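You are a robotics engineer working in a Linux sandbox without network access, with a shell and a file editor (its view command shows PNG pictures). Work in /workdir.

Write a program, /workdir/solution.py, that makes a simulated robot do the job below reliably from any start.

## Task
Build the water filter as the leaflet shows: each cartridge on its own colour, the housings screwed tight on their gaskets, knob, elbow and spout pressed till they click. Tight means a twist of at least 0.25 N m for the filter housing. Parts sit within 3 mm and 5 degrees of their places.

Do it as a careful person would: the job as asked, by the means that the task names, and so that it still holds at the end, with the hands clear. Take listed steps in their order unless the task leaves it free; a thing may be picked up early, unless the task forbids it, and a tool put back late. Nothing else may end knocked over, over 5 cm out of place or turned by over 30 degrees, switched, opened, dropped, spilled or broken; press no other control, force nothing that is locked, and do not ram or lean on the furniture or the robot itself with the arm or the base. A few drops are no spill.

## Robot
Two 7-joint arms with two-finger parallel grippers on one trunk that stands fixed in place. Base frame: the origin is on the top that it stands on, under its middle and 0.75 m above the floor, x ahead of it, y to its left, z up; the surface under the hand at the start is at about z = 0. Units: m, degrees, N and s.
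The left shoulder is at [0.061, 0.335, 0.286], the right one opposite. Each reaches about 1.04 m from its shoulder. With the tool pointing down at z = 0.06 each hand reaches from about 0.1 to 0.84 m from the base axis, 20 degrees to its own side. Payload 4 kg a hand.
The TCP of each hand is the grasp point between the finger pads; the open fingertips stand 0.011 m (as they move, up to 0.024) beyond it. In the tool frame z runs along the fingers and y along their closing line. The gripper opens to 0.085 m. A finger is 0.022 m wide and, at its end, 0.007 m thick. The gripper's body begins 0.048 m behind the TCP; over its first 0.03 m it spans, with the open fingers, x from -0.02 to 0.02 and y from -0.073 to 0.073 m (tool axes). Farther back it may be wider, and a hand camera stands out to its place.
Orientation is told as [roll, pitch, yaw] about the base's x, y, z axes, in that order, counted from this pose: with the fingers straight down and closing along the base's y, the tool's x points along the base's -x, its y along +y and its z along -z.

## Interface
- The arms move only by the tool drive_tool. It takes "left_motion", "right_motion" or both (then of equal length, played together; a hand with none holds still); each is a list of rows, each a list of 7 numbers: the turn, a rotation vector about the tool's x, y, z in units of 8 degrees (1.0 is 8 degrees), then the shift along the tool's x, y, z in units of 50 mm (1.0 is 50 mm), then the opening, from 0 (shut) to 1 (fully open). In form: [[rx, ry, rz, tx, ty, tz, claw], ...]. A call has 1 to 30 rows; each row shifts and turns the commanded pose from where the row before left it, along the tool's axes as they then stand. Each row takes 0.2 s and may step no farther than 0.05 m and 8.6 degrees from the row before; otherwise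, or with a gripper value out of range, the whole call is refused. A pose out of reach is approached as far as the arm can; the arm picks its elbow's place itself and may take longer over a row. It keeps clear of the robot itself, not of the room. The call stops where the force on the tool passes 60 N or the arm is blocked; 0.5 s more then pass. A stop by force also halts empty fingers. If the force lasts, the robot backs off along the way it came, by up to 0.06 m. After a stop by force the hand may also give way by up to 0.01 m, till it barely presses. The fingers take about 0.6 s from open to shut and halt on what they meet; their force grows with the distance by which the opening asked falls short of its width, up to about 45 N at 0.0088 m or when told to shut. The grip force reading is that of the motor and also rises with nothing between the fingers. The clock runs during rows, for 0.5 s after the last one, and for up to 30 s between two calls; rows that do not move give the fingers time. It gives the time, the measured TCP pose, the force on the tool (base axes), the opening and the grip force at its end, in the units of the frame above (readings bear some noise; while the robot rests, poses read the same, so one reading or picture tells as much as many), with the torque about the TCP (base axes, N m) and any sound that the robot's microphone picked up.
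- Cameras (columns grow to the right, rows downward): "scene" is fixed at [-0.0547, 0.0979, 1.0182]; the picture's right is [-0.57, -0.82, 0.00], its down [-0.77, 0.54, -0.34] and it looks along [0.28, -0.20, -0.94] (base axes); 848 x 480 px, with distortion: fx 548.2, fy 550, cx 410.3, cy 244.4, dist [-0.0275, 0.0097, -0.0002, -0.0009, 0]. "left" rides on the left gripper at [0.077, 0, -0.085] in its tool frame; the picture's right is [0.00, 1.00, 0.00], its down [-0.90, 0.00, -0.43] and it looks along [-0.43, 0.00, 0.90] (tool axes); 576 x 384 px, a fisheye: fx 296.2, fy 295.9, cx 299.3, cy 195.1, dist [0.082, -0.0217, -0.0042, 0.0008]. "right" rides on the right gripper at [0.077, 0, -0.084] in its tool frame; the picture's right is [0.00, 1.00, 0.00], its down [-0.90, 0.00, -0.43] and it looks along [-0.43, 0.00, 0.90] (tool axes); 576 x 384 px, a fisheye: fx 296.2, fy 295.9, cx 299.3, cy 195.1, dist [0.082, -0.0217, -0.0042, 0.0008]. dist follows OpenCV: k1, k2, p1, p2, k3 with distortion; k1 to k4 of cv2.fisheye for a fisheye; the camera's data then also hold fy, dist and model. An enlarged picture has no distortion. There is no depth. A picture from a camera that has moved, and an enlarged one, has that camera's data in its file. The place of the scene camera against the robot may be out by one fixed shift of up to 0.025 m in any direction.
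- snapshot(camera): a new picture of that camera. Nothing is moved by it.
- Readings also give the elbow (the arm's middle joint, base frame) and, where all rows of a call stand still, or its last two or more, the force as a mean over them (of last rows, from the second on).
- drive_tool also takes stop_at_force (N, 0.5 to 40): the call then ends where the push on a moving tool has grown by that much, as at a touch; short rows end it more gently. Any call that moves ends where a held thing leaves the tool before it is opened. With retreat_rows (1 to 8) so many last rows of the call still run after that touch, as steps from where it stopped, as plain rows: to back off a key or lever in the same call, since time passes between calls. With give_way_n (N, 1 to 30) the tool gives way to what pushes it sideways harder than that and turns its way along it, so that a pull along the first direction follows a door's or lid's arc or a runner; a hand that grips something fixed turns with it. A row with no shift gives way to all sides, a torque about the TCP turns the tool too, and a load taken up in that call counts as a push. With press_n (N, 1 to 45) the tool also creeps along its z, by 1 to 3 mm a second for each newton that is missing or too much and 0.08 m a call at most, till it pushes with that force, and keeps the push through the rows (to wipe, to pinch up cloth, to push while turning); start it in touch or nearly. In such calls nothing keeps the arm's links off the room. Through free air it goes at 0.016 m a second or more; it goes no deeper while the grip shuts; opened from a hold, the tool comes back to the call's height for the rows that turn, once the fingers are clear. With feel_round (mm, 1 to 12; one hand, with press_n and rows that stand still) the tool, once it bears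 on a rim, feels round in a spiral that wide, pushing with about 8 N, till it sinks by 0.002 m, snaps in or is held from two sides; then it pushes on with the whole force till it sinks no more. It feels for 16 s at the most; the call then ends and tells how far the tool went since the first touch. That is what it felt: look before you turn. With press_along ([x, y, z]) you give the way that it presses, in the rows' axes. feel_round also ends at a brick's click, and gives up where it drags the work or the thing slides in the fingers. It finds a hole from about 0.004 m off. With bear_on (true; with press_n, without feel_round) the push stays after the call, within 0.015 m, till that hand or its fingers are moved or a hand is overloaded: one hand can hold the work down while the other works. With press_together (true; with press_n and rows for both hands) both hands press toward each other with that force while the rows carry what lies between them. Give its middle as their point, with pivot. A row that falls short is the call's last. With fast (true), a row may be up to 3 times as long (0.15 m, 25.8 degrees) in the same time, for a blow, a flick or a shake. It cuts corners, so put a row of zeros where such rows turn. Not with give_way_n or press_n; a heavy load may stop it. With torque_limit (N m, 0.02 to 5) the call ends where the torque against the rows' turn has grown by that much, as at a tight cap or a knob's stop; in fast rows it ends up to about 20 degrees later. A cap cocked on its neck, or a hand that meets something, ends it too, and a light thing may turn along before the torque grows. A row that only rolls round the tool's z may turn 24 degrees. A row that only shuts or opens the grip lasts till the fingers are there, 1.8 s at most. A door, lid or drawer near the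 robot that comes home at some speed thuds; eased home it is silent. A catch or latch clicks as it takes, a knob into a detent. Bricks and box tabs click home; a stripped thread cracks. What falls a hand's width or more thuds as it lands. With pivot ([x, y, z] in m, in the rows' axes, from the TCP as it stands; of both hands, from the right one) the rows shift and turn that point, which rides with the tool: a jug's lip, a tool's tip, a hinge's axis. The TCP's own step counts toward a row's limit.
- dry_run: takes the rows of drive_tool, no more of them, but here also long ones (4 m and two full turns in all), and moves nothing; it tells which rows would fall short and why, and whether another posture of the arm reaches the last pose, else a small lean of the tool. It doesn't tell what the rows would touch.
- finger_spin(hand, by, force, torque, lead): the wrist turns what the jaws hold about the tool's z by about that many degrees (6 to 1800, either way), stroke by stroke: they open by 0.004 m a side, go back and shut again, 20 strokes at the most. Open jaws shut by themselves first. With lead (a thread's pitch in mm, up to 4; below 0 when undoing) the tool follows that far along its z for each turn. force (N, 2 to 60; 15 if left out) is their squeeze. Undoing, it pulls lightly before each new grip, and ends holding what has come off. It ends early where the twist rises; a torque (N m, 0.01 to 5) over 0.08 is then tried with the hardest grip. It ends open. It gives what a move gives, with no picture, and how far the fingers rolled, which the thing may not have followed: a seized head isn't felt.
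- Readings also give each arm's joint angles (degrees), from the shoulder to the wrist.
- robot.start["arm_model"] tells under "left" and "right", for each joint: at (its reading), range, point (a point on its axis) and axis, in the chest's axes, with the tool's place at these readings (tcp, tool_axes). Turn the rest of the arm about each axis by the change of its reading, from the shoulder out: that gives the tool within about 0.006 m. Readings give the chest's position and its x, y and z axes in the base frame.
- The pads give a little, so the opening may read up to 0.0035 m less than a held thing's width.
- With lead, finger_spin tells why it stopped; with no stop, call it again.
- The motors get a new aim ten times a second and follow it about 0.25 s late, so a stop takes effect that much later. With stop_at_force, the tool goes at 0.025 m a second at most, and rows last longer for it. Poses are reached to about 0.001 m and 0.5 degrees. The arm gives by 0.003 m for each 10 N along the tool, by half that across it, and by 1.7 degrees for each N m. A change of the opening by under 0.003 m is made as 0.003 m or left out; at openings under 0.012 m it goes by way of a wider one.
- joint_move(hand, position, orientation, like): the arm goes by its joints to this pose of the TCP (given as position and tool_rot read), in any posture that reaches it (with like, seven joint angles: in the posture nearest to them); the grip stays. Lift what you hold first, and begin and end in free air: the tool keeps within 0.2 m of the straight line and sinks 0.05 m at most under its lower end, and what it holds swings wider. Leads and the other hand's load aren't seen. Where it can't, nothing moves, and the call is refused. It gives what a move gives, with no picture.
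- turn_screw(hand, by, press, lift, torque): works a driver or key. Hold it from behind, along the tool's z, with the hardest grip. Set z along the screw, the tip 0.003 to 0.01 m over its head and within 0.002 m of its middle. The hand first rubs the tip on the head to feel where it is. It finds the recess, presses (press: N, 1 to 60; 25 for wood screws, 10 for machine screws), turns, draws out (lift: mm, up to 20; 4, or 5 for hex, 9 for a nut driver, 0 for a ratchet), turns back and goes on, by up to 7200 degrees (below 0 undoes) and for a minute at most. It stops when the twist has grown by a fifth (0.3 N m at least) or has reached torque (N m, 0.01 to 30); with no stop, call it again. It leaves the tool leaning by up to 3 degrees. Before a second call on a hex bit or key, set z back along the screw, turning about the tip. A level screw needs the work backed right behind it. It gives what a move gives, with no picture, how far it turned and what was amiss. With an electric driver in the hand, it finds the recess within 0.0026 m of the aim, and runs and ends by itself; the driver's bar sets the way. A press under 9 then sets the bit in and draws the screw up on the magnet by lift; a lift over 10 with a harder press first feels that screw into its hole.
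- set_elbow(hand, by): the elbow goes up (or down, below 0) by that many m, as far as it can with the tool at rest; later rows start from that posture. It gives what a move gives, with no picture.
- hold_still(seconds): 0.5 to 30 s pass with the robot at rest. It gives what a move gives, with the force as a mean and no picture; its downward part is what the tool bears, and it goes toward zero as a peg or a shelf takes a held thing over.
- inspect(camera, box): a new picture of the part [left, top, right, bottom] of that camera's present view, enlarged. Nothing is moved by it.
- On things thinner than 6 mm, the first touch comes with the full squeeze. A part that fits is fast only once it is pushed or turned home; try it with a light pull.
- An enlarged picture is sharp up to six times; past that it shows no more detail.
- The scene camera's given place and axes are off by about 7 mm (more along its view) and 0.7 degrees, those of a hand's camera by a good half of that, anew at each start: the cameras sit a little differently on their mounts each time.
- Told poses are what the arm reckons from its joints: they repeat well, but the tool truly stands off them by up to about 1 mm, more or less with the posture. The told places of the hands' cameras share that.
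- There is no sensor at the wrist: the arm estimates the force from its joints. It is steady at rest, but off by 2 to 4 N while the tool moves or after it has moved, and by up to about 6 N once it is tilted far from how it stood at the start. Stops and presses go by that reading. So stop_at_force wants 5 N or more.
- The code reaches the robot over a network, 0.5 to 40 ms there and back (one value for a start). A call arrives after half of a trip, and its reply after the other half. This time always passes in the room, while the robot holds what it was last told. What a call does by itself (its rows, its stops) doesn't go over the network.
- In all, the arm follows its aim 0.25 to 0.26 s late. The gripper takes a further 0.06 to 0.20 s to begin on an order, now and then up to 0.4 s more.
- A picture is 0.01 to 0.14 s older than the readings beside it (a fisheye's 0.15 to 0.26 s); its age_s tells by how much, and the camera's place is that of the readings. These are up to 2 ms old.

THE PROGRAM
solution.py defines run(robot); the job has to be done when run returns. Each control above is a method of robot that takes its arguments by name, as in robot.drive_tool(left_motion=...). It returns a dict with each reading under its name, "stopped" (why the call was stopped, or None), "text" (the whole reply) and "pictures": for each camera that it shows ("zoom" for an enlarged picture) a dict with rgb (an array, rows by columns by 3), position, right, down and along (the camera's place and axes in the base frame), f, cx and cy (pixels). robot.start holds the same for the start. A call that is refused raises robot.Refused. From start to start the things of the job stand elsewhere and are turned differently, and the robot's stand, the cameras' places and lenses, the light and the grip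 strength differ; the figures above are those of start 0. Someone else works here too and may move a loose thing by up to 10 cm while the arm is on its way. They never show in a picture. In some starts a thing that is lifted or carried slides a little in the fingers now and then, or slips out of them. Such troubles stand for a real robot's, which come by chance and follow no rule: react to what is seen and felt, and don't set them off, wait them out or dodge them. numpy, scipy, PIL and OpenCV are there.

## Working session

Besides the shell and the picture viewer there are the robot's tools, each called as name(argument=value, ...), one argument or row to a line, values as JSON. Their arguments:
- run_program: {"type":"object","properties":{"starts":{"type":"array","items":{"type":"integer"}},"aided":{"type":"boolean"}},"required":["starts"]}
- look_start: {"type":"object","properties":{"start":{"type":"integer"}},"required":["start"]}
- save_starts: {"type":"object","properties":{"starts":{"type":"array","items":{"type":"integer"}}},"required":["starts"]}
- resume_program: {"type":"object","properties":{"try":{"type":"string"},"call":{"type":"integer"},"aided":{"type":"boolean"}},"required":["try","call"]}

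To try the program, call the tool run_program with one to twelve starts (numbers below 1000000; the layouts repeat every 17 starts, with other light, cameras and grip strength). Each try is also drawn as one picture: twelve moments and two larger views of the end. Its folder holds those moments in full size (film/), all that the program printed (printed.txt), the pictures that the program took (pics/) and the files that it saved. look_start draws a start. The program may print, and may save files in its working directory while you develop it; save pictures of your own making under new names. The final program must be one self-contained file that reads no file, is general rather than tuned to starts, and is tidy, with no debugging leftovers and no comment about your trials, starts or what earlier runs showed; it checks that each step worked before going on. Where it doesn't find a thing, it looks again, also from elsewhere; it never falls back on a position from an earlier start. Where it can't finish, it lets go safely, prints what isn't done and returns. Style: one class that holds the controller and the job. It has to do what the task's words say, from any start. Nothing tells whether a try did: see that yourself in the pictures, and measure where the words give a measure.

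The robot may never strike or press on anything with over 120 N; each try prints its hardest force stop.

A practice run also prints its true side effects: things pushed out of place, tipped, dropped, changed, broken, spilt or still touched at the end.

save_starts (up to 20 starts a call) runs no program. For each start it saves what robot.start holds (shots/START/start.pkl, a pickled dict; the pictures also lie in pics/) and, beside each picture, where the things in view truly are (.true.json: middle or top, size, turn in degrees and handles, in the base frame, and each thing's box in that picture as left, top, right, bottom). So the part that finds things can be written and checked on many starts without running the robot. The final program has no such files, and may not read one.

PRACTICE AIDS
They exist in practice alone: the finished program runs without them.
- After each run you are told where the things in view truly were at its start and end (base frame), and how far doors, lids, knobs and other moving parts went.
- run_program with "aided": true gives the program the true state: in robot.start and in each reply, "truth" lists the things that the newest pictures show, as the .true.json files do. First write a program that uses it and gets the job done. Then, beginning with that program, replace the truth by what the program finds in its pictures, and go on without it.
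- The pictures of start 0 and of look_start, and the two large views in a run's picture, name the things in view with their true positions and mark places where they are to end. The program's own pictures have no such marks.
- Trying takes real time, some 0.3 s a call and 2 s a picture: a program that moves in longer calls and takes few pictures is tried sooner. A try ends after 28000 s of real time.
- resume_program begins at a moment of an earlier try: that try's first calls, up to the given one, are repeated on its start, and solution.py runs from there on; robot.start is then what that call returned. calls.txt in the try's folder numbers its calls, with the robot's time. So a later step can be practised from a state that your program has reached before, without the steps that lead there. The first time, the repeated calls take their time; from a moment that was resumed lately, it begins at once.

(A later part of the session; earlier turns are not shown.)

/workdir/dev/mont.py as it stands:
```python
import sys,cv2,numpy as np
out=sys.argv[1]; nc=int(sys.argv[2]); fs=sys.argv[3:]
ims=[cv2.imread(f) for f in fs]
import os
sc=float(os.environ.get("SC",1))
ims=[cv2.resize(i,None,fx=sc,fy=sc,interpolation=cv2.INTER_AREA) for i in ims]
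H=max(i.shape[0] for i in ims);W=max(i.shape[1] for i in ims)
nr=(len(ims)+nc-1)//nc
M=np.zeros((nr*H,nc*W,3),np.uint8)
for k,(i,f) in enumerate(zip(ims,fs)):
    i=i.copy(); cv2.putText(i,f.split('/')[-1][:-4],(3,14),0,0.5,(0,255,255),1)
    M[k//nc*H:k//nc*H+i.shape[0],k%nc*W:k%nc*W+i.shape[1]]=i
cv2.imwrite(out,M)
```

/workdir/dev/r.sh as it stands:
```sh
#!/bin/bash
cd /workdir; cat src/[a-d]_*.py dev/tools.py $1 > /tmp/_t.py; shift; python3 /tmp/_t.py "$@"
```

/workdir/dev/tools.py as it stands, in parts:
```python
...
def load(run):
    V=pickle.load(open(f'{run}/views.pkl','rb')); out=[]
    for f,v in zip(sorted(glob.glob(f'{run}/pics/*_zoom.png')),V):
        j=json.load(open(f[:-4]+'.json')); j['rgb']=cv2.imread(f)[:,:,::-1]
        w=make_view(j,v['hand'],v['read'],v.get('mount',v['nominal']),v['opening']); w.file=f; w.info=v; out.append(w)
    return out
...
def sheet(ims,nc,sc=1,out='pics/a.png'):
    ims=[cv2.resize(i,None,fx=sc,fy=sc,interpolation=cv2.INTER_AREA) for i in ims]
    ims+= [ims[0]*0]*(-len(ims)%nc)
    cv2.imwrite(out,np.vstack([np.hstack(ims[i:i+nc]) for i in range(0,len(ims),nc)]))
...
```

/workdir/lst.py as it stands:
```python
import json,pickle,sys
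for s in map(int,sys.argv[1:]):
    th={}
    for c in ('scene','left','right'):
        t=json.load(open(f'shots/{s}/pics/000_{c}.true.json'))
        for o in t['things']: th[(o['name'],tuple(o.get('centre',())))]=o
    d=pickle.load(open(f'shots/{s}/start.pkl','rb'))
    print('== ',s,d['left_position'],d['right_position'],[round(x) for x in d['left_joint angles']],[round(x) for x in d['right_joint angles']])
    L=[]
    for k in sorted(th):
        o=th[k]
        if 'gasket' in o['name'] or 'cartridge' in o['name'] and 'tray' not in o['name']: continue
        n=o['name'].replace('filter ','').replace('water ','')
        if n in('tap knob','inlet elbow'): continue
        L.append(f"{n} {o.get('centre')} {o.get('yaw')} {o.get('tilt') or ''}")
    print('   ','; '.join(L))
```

```bash
cd /workdir && ls runs runs/011_start0/pics; python3 lst.py 0 1 2 3 4 5 6 7 8 9 10 11 12 13 14 15 16 | cut -c1-700; python3 -c "
import json
print(json.dumps(json.load(open('shots/0/pics/000_scene.true.json')))[:3500])"
```

```text
runs:
002_start2
003_start2
004_start2
005_start2
006_start2
007_start2
008_start2
009_start2
010_start0
010_start15
010_start8
011_start0
011_start11
011_start15
011_start8

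runs/011_start0/pics:
000_left.json
000_left.png
000_right.json
000_right.png
000_scene.json
000_scene.png
006_zoom.json
006_zoom.png
008_zoom.json
008_zoom.png
010_zoom.json
010_zoom.png
014_zoom.json
014_zoom.png
018_zoom.json
018_zoom.png
020_zoom.json
020_zoom.png
022_zoom.json
022_zoom.png
026_zoom.json
026_zoom.png
030_zoom.json
030_zoom.png
036_zoom.json
036_zoom.png
040_zoom.json
040_zoom.png
047_zoom.json
047_zoom.png
050_zoom.json
050_zoom.png
054_zoom.json
054_zoom.png
058_zoom.json
058_zoom.png
==  0 [0.4491, 0.0994, 0.3056] [0.3577, -0.288, 0.3474] [14, 22, -25, 81, 9, 79, 141] [113, -32, 67, 102, 29, 91, 132]
    cartridge tray [0.298, 0.258, 0.006] 1.0 ; housing [0.253, -0.355, 0.054] 180.0 ; housing [0.253, -0.269, 0.054] 180.0 ; housing [0.289, -0.439, 0.032] -166.0 90; housing tray [0.305, -0.355, 0.011] 180.0 ; swivel spout [0.355, -0.436, 0.073] -180.0 3; base [0.334, -0.084, 0.028] 14.0 ; leaflet [0.608, -0.053, 0.133] -87.0 
==  1 [0.5401, -0.0553, 0.3481] [0.3844, -0.4403, 0.3535] [40, 48, 4, 25, -3, 107, 142] [53, 18, 95, 95, -18, 87, -136]
    housing [0.091, -0.476, 0.028] 105.0 90; housing [0.203, -0.419, 0.054] 180.0 ; housing [0.225, -0.504, 0.032] -120.0 90; housing tray [0.255, -0.505, 0.011] 180.0 ; swivel spout [0.305, -0.586, 0.073] -180.0 3; base [0.296, -0.208, 0.028] -160.0 ; leaflet [0.576, -0.212, 0.133] -88.0 
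==  2 [0.3745, -0.0367, 0.2695] [0.4054, -0.6093, 0.2833] [38, 27, -19, 80, 9, 74, 124] [-29, 20, 14, 87, -5, 74, -136]
    cartridge tray [0.255, 0.105, 0.006] 0.0 ; housing [0.094, -0.554, 0.028] -148.0 90; housing [0.203, -0.419, 0.054] 180.0 ; housing [0.226, -0.595, 0.032] -142.0 90; spray bottle trigger [0.45, -0.849, 0.097] None ; swivel spout [0.305, -0.586, 0.073] -180.0 3; base [0.29, -0.193, 0.028] -99.0 ; leaflet [0.527, -0.114, 0.133] -100.0 
==  3 [0.3726, -0.0514, 0.3435] [0.4231, -0.566, 0.2581] [50, 25, 0, 67, 0, 88, 129] [-14, 20, 27, 93, -10, 69, -137]
    housing [0.161, -0.473, 0.028] 92.0 90; housing [0.253, -0.541, 0.054] 180.0 ; housing [0.253, -0.369, 0.054] 180.0 ; housing tray [0.305, -0.455, 0.011] 180.0 ; spray bottle trigger [0.5, -0.798, 0.097] None ; swivel spout [0.355, -0.536, 0.073] -180.0 3; base [0.369, -0.139, 0.028] -36.0 ; leaflet [0.633, -0.132, 0.133] -90.0 
==  4 [0.4526, -0.0827, 0.2734] [0.3146, -0.4844, 0.2622] [51, 38, 9, 59, -6, 84, 137] [-20, 2, 12, 114, 0, 65, -148]
    cartridge tray [0.305, 0.105, 0.006] 0.0 ; housing [0.16, -0.517, 0.028] -106.0 90; housing [0.253, -0.419, 0.054] 180.0 ; housing [0.286, -0.6, 0.032] -70.0 90; housing tray [0.305, -0.505, 0.011] 180.0 ; swivel spout [0.355, -0.586, 0.073] -180.0 3; base [0.338, -0.2, 0.028] 49.0 ; leaflet [0.614, -0.178, 0.133] -86.0 
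==  5 [0.4598, -0.0061, 0.3593] [0.4496, -0.6037, 0.3041] [21, 34, -41, 56, 22, 96, 126] [-15, 25, 31, 78, -13, 80, -134]
    housing [0.173, -0.589, 0.028] 129.0 90; housing [0.253, -0.365, 0.054] -176.0 ; housing [0.259, -0.451, 0.054] -176.0 ; housing tray [0.311, -0.448, 0.011] -176.0 ; spray bottle trigger [0.5, -0.799, 0.097] None ; swivel spout [0.366, -0.525, 0.073] -176.0 3; base [0.357, -0.124, 0.028] 24.0 ; leaflet [0.636, -0.131, 0.133] -90.0 
==  6 [0.3724, -0.0538, 0.2622] [0.4145, -0.6153, 0.3042] [39, 29, -19, 78, 9, 74, 122] [-29, 21, 15, 82, -5, 78, -136]
    cartridge tray [0.248, 0.11, 0.006] -4.0 ; housing [0.068, -0.448, 0.028] 164.0 90; housing [0.203, -0.419, 0.054] 180.0 ; housing [0.247, -0.55, 0.032] 132.0 90; spray bottle trigger [0.45, -0.849, 0.097] None ; swivel spout [0.305, -0.586, 0.073] 180.0 3; base [0.355, -0.184, 0.028] -90.0 ; leaflet [0.559, -0.231, 0.133] -95.0 
==  7 [0.4593, -0.0113, 0.3582] [0.4185, -0.4663, 0.2683] [21, 36, -44, 55, 24, 97, 124] [22, 17, 56, 101, -15, 70, -142]
    housing [0.254, -0.451, 0.054] 179.0 ; housing [0.256, -0.365, 0.054] 179.0 ; housing [0.286, -0.522, 0.032] -76.0 90; housing tray [0.306, -0.451, 0.011] 179.0 ; spray bottle trigger [0.5, -0.799, 0.097] None ; swivel spout [0.355, -0.533, 0.073] 179.0 3; base [0.384, -0.154, 0.028] -91.0 ; leaflet [0.609, -0.178, 0.133] -90.0 
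==  8 [0.5413, -0.0468, 0.3013] [0.4993, -0.3354, 0.2445] [37, 45, -3, 40, 2, 95, 141] [-43, 43, -77, 91, 42, 81, 142]
    cartridge tray [0.248, 0.102, 0.006] 3.0 ; housing [0.014, -0.427, 0.028] -25.0 90; housing [0.089, -0.644, 0.028] 95.0 90; housing [0.203, -0.414, 0.054] -179.0 ; housing tray [0.256, -0.5, 0.011] -179.0 ; swivel spout [0.307, -0.581, 0.073] -179.0 3; base [0.309, -0.192, 0.028] -93.0 ; leaflet [0.519, -0.128, 0.133] -91.0 
==  9 [0.4587, -0.0355, 0.3592] [0.3901, -0.378, 0.3145] [29, 36, -30, 51, 17, 97, 128] [109, -42, 71, 102, 39, 93, 139]
    housing [0.186, -0.408, 0.032] -97.0 90; housing [0.203, -0.491, 0.054] 180.0 ; housing [0.203, -0.319, 0.054] 180.0 ; housing tray [0.255, -0.405, 0.011] 180.0 ; spray bottle trigger [0.45, -0.749, 0.097] None ; swivel spout [0.305, -0.486, 0.073] -180.0 3; base [0.302, -0.112, 0.028] 148.0 ; leaflet [0.583, -0.084, 0.133] -91.0 
==  10 [0.5391, -0.0674, 0.2851] [0.4317, -0.5982, 0.3089] [35, 48, -16, 38, 12, 95, 136] [-22, 21, 20, 81, -7, 79, -137]
    housing [0.168, -0.605, 0.028] -85.0 90; housing [0.247, -0.478, 0.032] -73.0 90; housing [0.253, -0.369, 0.054] 180.0 ; housing tray [0.305, -0.455, 0.011] 180.0 ; spray bottle trigger [0.5, -0.799, 0.097] None ; swivel spout [0.355, -0.536, 0.073] -180.0 3; base [0.381, -0.163, 0.028] -94.0 ; leaflet [0.615, -0.141, 0.133] -94.0 
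==  11 [0.5423, -0.0435, 0.3023] [0.3332, -0.5028, 0.2565] [34, 45, -10, 40, 7, 95, 139] [-6, 6, 29, 111, -3, 64, -144]
    housing [0.101, -0.543, 0.028] -36.0 90; housing [0.203, -0.419, 0.054] 180.0 ; housing [0.217, -0.54, 0.032] -54.0 90; housing tray [0.255, -0.505, 0.011] 180.0 ; spray bottle trigger [0.45, -0.849, 0.097] None ; swivel spout [0.305, -0.586, 0.073] -180.0 3; base [0.298, -0.188, 0.028] 25.0 ; leaflet [0.577, -0.237, 0.133] -88.0 
==  12 [0.374, -0.0423, 0.2707] [0.4492, -0.4861, 0.3084] [54, 26, 6, 80, -3, 74, 133] [12, 19, 47, 89, -14, 78, -144]
    cartridge tray [0.296, 0.176, 0.006] 1.0 ; housing [0.15, -0.476, 0.028] 62.0 90; housing [0.253, -0.369, 0.054] 180.0 ; housing [0.314, -0.502, 0.032] 16.0 90; housing tray [0.305, -0.455, 0.011] 180.0 ; swivel spout [0.355, -0.536, 0.073] -180.0 3; base [0.357, -0.203, 0.028] 10.0 ; leaflet [0.633, -0.178, 0.133] -89.0 
==  13 [0.3717, -0.0581, 0.284] [0.4528, -0.5387, 0.2517] [54, 27, 4, 76, -2, 78, 131] [-4, 23, 36, 91, -14, 70, -138]
    housing [0.237, -0.612, 0.028] -3.0 90; housing [0.253, -0.455, 0.054] 180.0 ; housing [0.253, -0.369, 0.054] 180.0 ; housing tray [0.305, -0.455, 0.011] 180.0 ; spray bottle trigger [0.5, -0.799, 0.097] None ; swivel spout [0.355, -0.536, 0.073] -180.0 3; base [0.411, -0.138, 0.028] -84.0 ; leaflet [0.621, -0.168, 0.133] -91.0 
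==  14 [0.3721, -0.0546, 0.3334] [0.3767, -0.4694, 0.3217] [52, 26, 2, 69, -1, 86, 130] [1, 5, 28, 99, -2, 76, -153]
    cartridge tray [0.254, 0.125, 0.006] -1.0 ; housing [0.091, -0.544, 0.028] 17.0 90; housing [0.209, -0.407, 0.054] -180.0 ; housing [0.251, -0.588, 0.032] -67.0 90; housing tray [0.261, -0.492, 0.011] -180.0 ; swivel spout [0.311, -0.573, 0.073] -180.0 3; base [0.29, -0.211, 0.028] 33.0 ; leaflet [0.574, -0.179, 0.133] -89.0 
==  15 [0.4589, -0.0263, 0.3591] [0.4233, -0.5518, 0.3576] [27, 35, -33, 53, 18, 96, 127] [-1, 18, 43, 80, -12, 87, -136]
    housing [0.111, -0.681, 0.028] -82.0 90; housing [0.14, -0.52, 0.032] -92.0 90; housing [0.153, -0.419, 0.054] 180.0 ; housing tray [0.205, -0.505, 0.011] 180.0 ; spray bottle trigger [0.4, -0.849, 0.097] None ; swivel spout [0.255, -0.586, 0.073] -180.0 3; base [0.268, -0.196, 0.028] 115.0 ; leaflet [0.532, -0.139, 0.133] -88.0 
==  16 [0.5434, -0.0137, 0.2883] [0.4591, -0.5965, 0.2776] [32, 42, -8, 49, 6, 90, 142] [-19, 25, 24, 81, -10, 76, -137]
    housing [0.135, -0.449, 0.028] -123.0 90; housing [0.253, -0.369, 0.054] 180.0 ; housing [0.269, -0.473, 0.032] -85.0 90; housing tray [0.305, -0.455, 0.011] 180.0 ; spray bottle trigger [0.5, -0.799, 0.097] None ; swivel spout [0.355, -0.536, 0.073] -180.0 3; base [0.333, -0.104, 0.028] 171.0 ; leaflet [0.607, -0.167, 0.133] -87.0 
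{"time_s": 0.0, "things": [{"name": "water filter base", "centre": [0.334, -0.084, 0.028], "size": [0.28, 0.13, 0.056], "yaw": 14.0, "tilt": 0, "foot_top_z": [0.0, 0.056], "box": [301, 148, 453, 285]}, {"name": "housing gasket", "centre": [0.342, 0.175, 0.014], "size": [0.057, 0.057, 0.003], "yaw": 1.0, "tilt": 0, "foot_top_z": [0.012, 0.015], "box": [242, 271, 273, 302]}, {"name": "sediment cartridge", "centre": [0.24, 0.257, 0.047], "size": [0.035, 0.035, 0.085], "yaw": 1.0, "tilt": 0, "foot_top_z": [0.004, 0.089], "box": [222, 339, 258, 368]}, {"name": "housing gasket", "centre": [0.34, 0.259, 0.014], "size": [0.057, 0.057, 0.003], "yaw": 1.0, "tilt": 0, "foot_top_z": [0.012, 0.015], "box": [202, 297, 234, 329]}, {"name": "carbon cartridge", "centre": [0.238, 0.341, 0.047], "size": [0.035, 0.035, 0.085], "yaw": 1.0, "tilt": 0, "foot_top_z": [0.004, 0.089], "box": [177, 370, 217, 398]}, {"name": "housing gasket", "centre": [0.338, 0.343, 0.014], "size": [0.057, 0.057, 0.003], "yaw": 1.0, "tilt": 0, "foot_top_z": [0.012, 0.015], "box": [161, 324, 193, 357]}, {"name": "mineral cartridge", "centre": [0.242, 0.173, 0.047], "size": [0.035, 0.035, 0.085], "yaw": 1.0, "tilt": 0, "foot_top_z": [0.004, 0.089], "box": [265, 309, 298, 340]}, {"name": "filter housing", "centre": [0.253, -0.269, 0.054], "size": [0.056, 0.056, 0.1], "yaw": 180.0, "tilt": 0, "foot_top_z": [0.004, 0.104], "box": [462, 161, 498, 210]}, {"name": "filter housing", "centre": [0.253, -0.355, 0.054], "size": [0.056, 0.056, 0.1], "yaw": 180.0, "tilt": 0, "foot_top_z": [0.004, 0.104], "box": [496, 137, 535, 187]}, {"name": "filter housing", "centre": [0.289, -0.439, 0.032], "size": [0.056, 0.056, 0.1], "yaw": -166.0, "tilt": 90, "foot_top_z": [0.004, 0.06], "box": [517, 103, 551, 162]}, {"name": "swivel spout",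 "centre": [0.355, -0.436, 0.073], "size": [0.019, 0.065, 0.141], "yaw": -180.0, "tilt": 3, "foot_top_z": [0.001, 0.145], "box": [497, 73, 534, 124]}, {"name": "inlet elbow", "centre": [0.355, -0.339, 0.023], "size": [0.018, 0.035, 0.038], "yaw": 180.0, "tilt": 0, "foot_top_z": [0.004, 0.042], "box": [465, 128, 483, 144]}, {"name": "tap knob", "centre": [0.355, -0.265, 0.015], "size": [0.026, 0.026, 0.022], "yaw": 180.0, "tilt": 0, "foot_top_z": [0.004, 0.026], "box": [438, 149, 451, 167]}, {"name": "water filter leaflet", "centre": [0.608, -0.053, 0.133], "size": [0.42, 0.193, 0.265], "yaw": -87.0, "tilt": 0, "foot_top_z": [0.0, 0.265], "box": [127, -11, 397, 216]}, {"name": "filter housing tray", "centre": [0.305, -0.355, 0.011], "size": [0.2, 0.26, 0.021], "yaw": 180.0, "tilt": 0, "foot_top_z": [0.0, 0.021], "box": [416, 91, 573, 226]}, {"name": "filter cartridge tray", "centre": [0.298, 0.258, 0.006], "size": [0.2, 0.26, 0.012], "yaw": 1.0, "tilt": 0, "foot_top_z": [0.0, 0.012], "box": [143, 251, 319, 421]}]}
```

```bash
cd /workdir && mkdir -p pics && cat > /tmp/s.py <<'E'
V=load('runs/011_start0')
sheet([v.rgb[:,:,::-1].astype(np.uint8) for v in [V[0],V[3],V[4],V[7],V[9],V[10]]],3,1)
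E
dev/r.sh /tmp/s.py
```

```text
(no output)
```

View /workdir/pics/a.png

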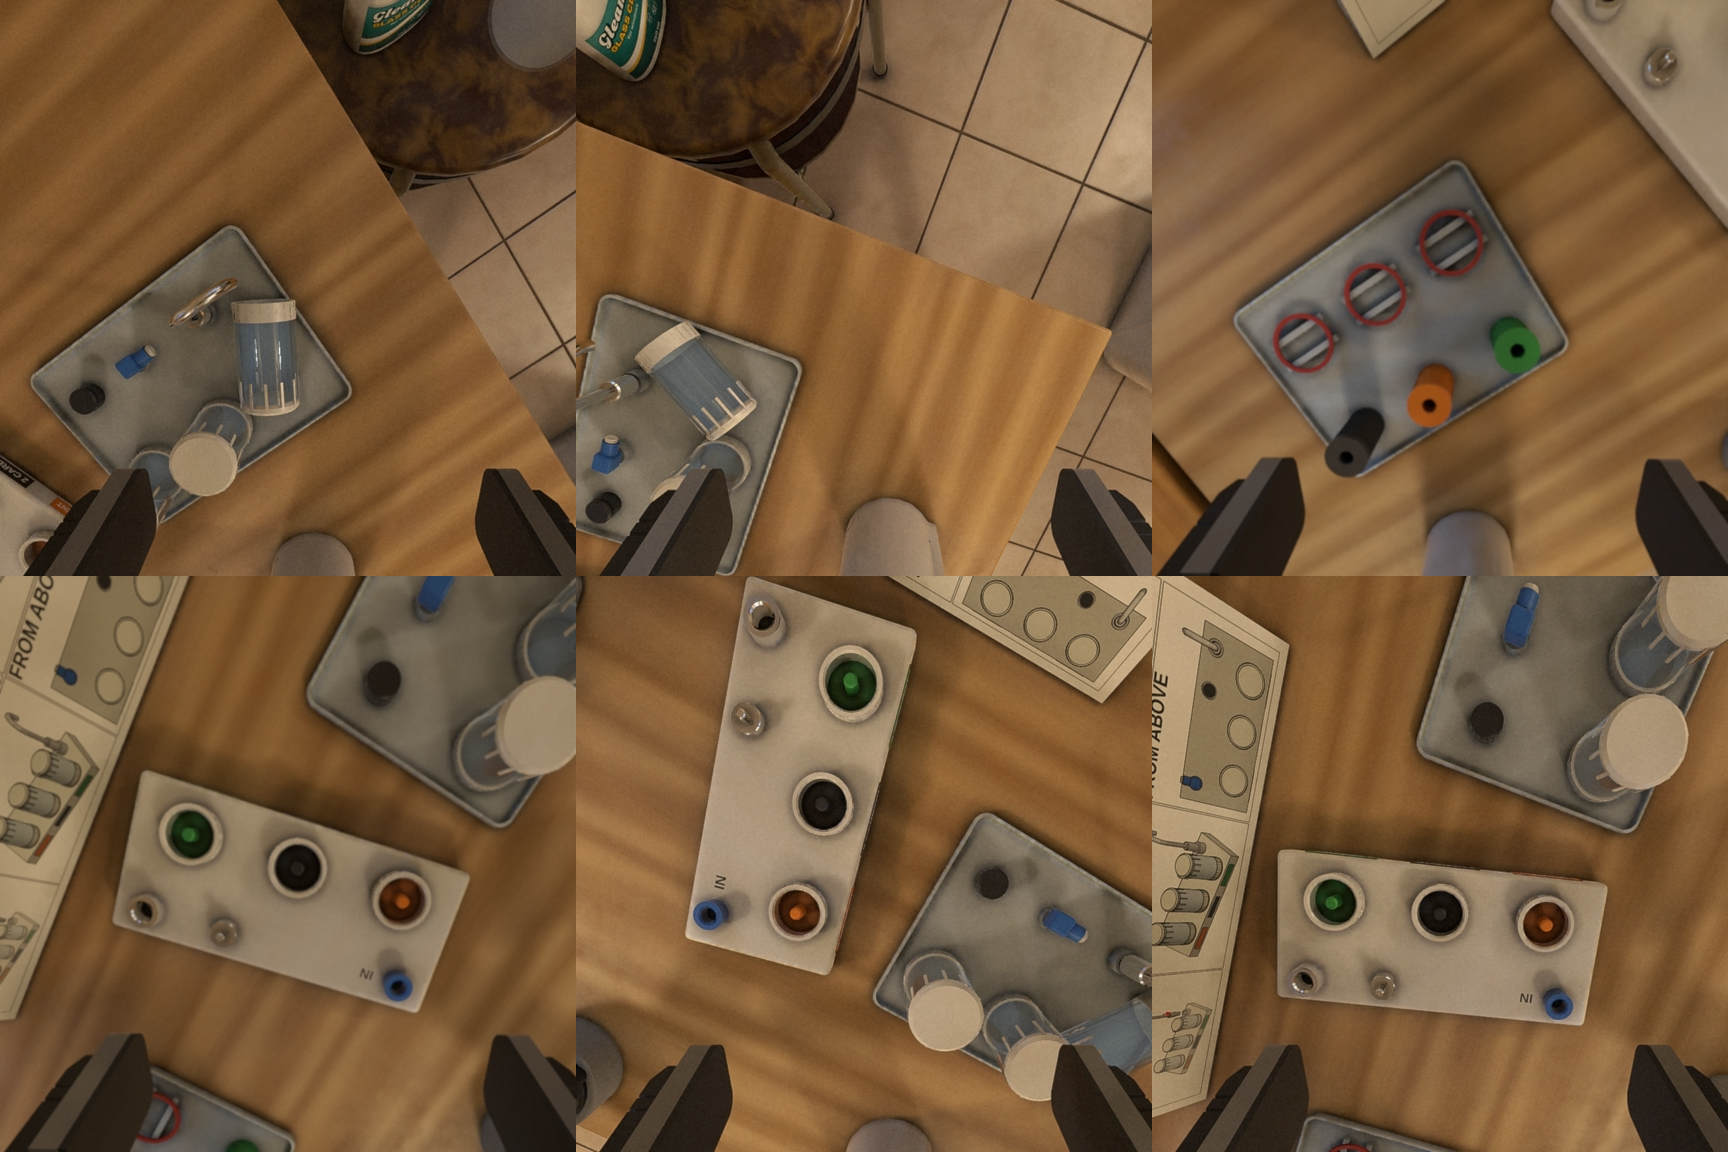

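```bash
cd /workdir && cat > /tmp/s.py <<'E'
ims=[]
for s in (8,11,15):
    V=load(f'runs/011_start{s}')
    ims+=[v.rgb[:,:,::-1].astype(np.uint8) for v in [V[0],V[3],V[4],V[9]]]
sheet(ims,4,0.75)
E
dev/r.sh /tmp/s.py; ls runs/004_start2/pics | grep png | tr '\n' ' '; sed -n 1,60p dev/vis.py
```

```text
000_left.png 000_right.png 000_scene.png 006_zoom.png 009_zoom.png 013_zoom.png 016_zoom.png 020_zoom.png 023_zoom.png 027_zoom.png 030_zoom.png 033_zoom.png 037_zoom.png 040_zoom.png 043_zoom.png 047_zoom.png 053_zoom.png 057_zoom.png 060_zoom.png 064_zoom.png 067_zoom.png 072_zoom.png 075_zoom.png 078_zoom.png 082_zoom.png 085_zoom.png 089_zoom.png 092_zoom.png 096_zoom.png import numpy as np, cv2, json
from scipy.spatial.transform import Rotation as Rot
from scipy.optimize import least_squares
from scipy import ndimage as ndi
class V:
    def __init__(s,f):
        j=json.load(open(f[:-4]+'.json')); s.name=f
        s.rgb=cv2.imread(f)[:,:,::-1].copy()
        s.p=np.array(j['position']); A=np.array([j['right'],j['down'],j['along']]).T
        s.A=Rot.from_matrix(A).as_matrix(); s.f=j['f']; s.c=np.array([j['cx'],j['cy']]); s.j=j
        s.im=cv2.GaussianBlur(np.sqrt(s.rgb.astype(np.float32)/255),(0,0),0.8)
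    def cam(s,m): return s.p+s.A@m[:3], s.A@Rot.from_rotvec(m[3:]).as_matrix()
    def proj(s,P,m):
        p,A=s.cam(m); c=(P-p)@A
        return s.c+s.f*c[...,:2]/c[...,2:]
    def plane(s,u,z,m):
        p,A=s.cam(m); u=np.array(u,float); d=np.append((u-s.c)/s.f,1)@A.T
        return p+d*(z-p[2])/d[2]
def samp(im,u): return cv2.remap(im,u[...,0].astype(np.float32),u[...,1].astype(np.float32),cv2.INTER_LINEAR,borderMode=cv2.BORDER_REPLICATE)
def circle(c,r,n=48):
    a=np.arange(n)*2*np.pi/n
    return np.array(c)+r*np.c_[np.cos(a),np.sin(a),0*a], np.c_[-np.sin(a),np.cos(a),0*a]
def line(a,b,n=20):
    a,b=np.array(a),np.array(b); t=np.linspace(0,1,n)[:,None]
    return a+(b-a)*t, np.tile((b-a)/np.linalg.norm(b-a),(n,1))
def match(v,P,T,m,rng):
    u=v.proj(P,m); t=v.proj(P+1e-4*T,m)-u; t/=np.linalg.norm(t,axis=1,keepdims=True); n=np.c_[t[:,1],-t[:,0]]
    s=np.arange(-rng-1,rng+1.01,0.5)
    pr=sum(samp(v.im,u[:,None]+s[None,:,None]*n[:,None]+k*t[:,None]) for k in(-1.5,0,1.5))/3
    g=np.linalg.norm(pr[:,2:]-pr[:,:-2],axis=2); s=s[1:-1]
    gw=g*np.exp(-0.5*(s/rng)**2)
    pk=(g[:,1:-1]>=g[:,2:])&(g[:,1:-1]>=g[:,:-2])
    k=np.argmax(gw[:,1:-1]*pk,1)+1; i=np.arange(len(u))
    a,b,c=g[i,k-1],g[i,k],g[i,k+1]
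    off=s[k]+0.5*np.clip(0.5*(a-c)/np.minimum(a-2*b+c,-1e-9),-1,1)
    ok=pk[i,k-1]&(b>0.012)&(u>3).all(1)&(u<np.array(v.rgb.shape[1::-1])-3).all(1)
    return u+off[:,None]*n,n,ok*np.minimum(1,b/0.04)
def fit(views,model,x0,rngs,mu,sig,fs=0.5):
    x=np.array(x0,float)
    for rng in rngs:
        M=[]
        for v in views:
            P,T,m=model(x,v); M.append(match(v,P,T,m,rng))
        def res(y):
            r=[]
            for v,(q,n,w) in zip(views,M):
                P,T,m=model(y,v); r.append(((v.proj(P,m)-q)*n).sum(1))
            return np.concatenate(r)
        w0=np.concatenate([m[2] for m in M]); r=res(x)
        J=np.array([(res(x+1e-6*e)-r)/1e-6 for e in np.eye(len(x))]).T
        d=np.zeros(len(x))
        for c in np.geomspace(rng/2,max(fs,rng/8),8):
            w=w0/(1+((r+J@d)/c)**2)
            d=np.linalg.solve(J.T@(w[:,None]*J)+np.diag(1/sig**2),-J.T@(w*r)-(x-mu)/sig**2)
        x=x+d
    r=res(x); print('med res',np.median(np.abs(r[w0>0])))
    return x
def draw(v,P,m,col=(0,255,255),im=None):
    im=v.rgb[:,:,::-1].copy() if im is None else im
    for u in v.proj(P,m):
```

View /workdir/pics/a.png

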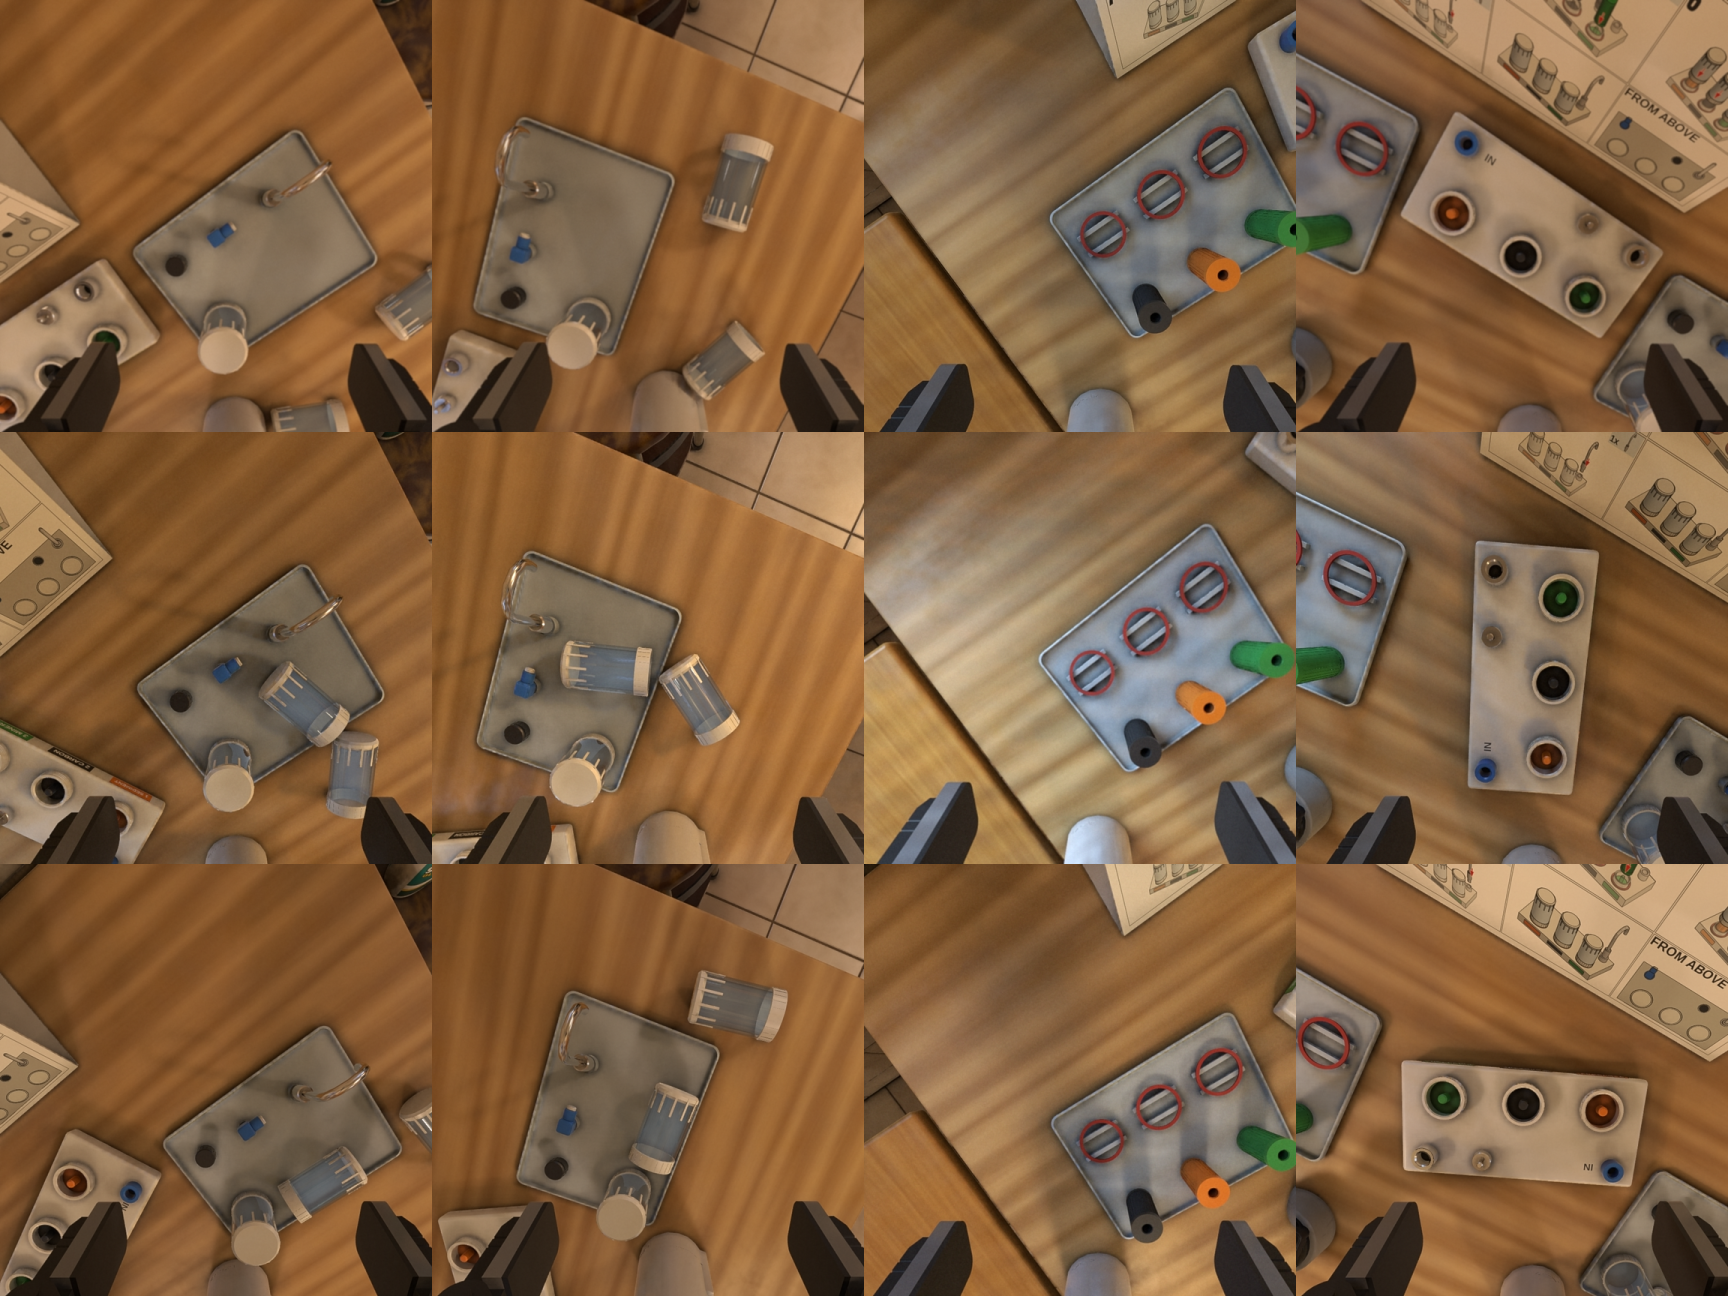

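```bash
cd /workdir && P=runs/004_start2/pics; SC=0.75 python3 dev/mont.py pics/a.png 4 $P/053_zoom.png $P/072_zoom.png $P/057_zoom.png $P/075_zoom.png $P/060_zoom.png $P/067_zoom.png $P/078_zoom.png $P/064_zoom.png $P/082_zoom.png $P/085_zoom.png $P/092_zoom.png $P/089_zoom.png; python3 -c "
import numpy as np; print(np.load('dev/x2.npy'))"; cat dev/g2.py | head -50
```

```text
[ 2.90214024e-01 -1.91896515e-01 -1.73498691e+00 -3.61884089e-03
 -2.09925863e-03  6.55498513e-03 -5.73578272e-03  1.00005902e-02
 -4.26065766e-03  4.47884737e-02  8.75937327e-02 -2.78878075e-02
  4.58091237e-02  1.86406990e-02  1.86409524e-02  1.09840282e-01
  4.18678357e-02  4.53407437e-02  1.19236676e-02  6.60000000e-03
  1.33323631e-02  7.42258514e-03  4.39059974e-02  5.52897911e-02
  3.52027686e-03  4.14803004e-02  1.03209952e-02  4.86309276e-02
  5.04495305e-03  1.39456164e-01  6.47431343e-02  2.65449016e-02
 -1.63892733e-04  1.28784823e-04 -1.32599929e-04  1.57753560e-04
 -9.68308779e-05 -1.00909611e-04 -4.35564857e-05 -9.60594051e-05
 -1.41983259e-04 -2.59118928e-05  1.14506098e-04 -7.23454916e-05
  8.45831637e-06 -7.06833951e-05 -1.06466534e-04  6.19181167e-05
  1.18913609e-04  2.13708362e-05  2.53226933e-05 -4.80726743e-05
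 -2.70056786e-06 -1.64643033e-04 -8.79013795e-05  3.72777337e-05
  9.85233387e-05 -3.93647125e-05  2.10437338e-04 -2.57940032e-05
  2.74970456e-04  1.34418146e-04  9.34557870e-05  8.07601490e-06
  2.33141436e-06 -4.89320520e-06 -5.59152297e-05 -3.47644324e-05
 -1.67404579e-05 -1.50423316e-04  2.35645011e-04]
import sys; sys.path.insert(0,'dev')
from vis import *
D='runs/004_start2/pics/'
vs=[V(D+'%03d_zoom.png'%k) for k in (6,9,13,16,20,23,27,30,33,37,40,43,47)]
for i,v in enumerate(vs): v.i=i
G=dict(fz=.029,nx=.09,ny=-.028,nz=.042,nro=.024,nri=.0195,px=.11,py=.042,pz=.044,bro=.0125,bri=.0066,sro=.0135,sri=.0093,sx=.045,sz=.056,sr=.0035,cz=.040,cr=.0105,gz=.050,gr=.005,L=.14,W=.065,H=.027)
K=list(G)
def curves(g):
    C=[]
    for i in(-1,0,1):
        C+=[circle([i*g['nx'],g['ny'],g['nz']-.001],g['nri']),circle([i*g['nx'],g['ny'],g['fz']],g['nri']),circle([i*g['nx'],g['ny'],g['nz']-.001],g['nro'])]
    C+=[circle([-g['px'],g['py'],g['pz']],g['bro'])]
    C+=[circle([g['px'],g['py'],g['pz']],g['sro']),circle([g['px'],g['py'],g['pz']],g['sri'])]
    C+=[circle([g['sx'],g['py'],g['sz']-.001],g['sr'],24),circle([g['sx'],g['py'],g['cz']],g['cr'])]
    C+=[circle([i*g['nx'],g['ny'],g['gz']],g['gr'],16) for i in (-1,0,1)]
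    L,W,H=g['L'],g['W'],g['H']
    C+=[line([-L+.01,W,H],[L-.01,W,H]),line([-L+.01,-W,H],[L-.01,-W,H]),line([L,-W+.01,H],[L,W-.01,H]),line([-L,-W+.01,H],[-L,W-.01,H])]
    return np.vstack([c[0] for c in C]),np.vstack([c[1] for c in C])
cache={}
def model(x,v):
    key=x[9:9+len(K)].tobytes()
    if key not in cache: cache.clear(); cache[key]=curves(dict(zip(K,x[9:])))
    P,T=cache[key]; R=rz(x[2]); e=x[9+len(K)+3*v.i:][:3]
    return P@R.T+[x[0],x[1],0]+e,T@R.T,x[3:9]
x0=np.r_[.29,-.193,np.radians(-99),np.zeros(6),[G[k] for k in K],np.zeros(3*len(vs))]
def S(a,b): return np.r_[1,1,1,[.002]*3,[.004]*3,[a]*len(K),[b]*(3*len(vs))]
x=fit(vs[:5],model,x0,[8,6,3],x0,S(1e-6,1e-6))
print(x[:9].round(4))
x=fit(vs,model,x,[16,12,8,8,5],x0,S(3e-4,1e-4))
x=fit(vs,model,x,[5,4,4,3,3,2],x0,S(2e-3,1e-4))
print(x[:9].round(4),np.degrees(x[2]));print({k:round(a*1e3,2) for k,a in zip(K,x[9:].tolist())});print((x[9+len(K):].reshape(-1,3)*1e3).round(1).tolist())
np.save('dev/x2.npy',x)
ims=[draw(v,model(x,v)[0],x[3:9]) for v in [vs[i] for i in (0,8,12,9,10,11)]]
cv2.imwrite('pics/a.png',cv2.resize(np.vstack([np.hstack(ims[:3]),np.hstack(ims[3:])]),None,fx=.8,fy=.8,interpolation=cv2.INTER_AREA))
```

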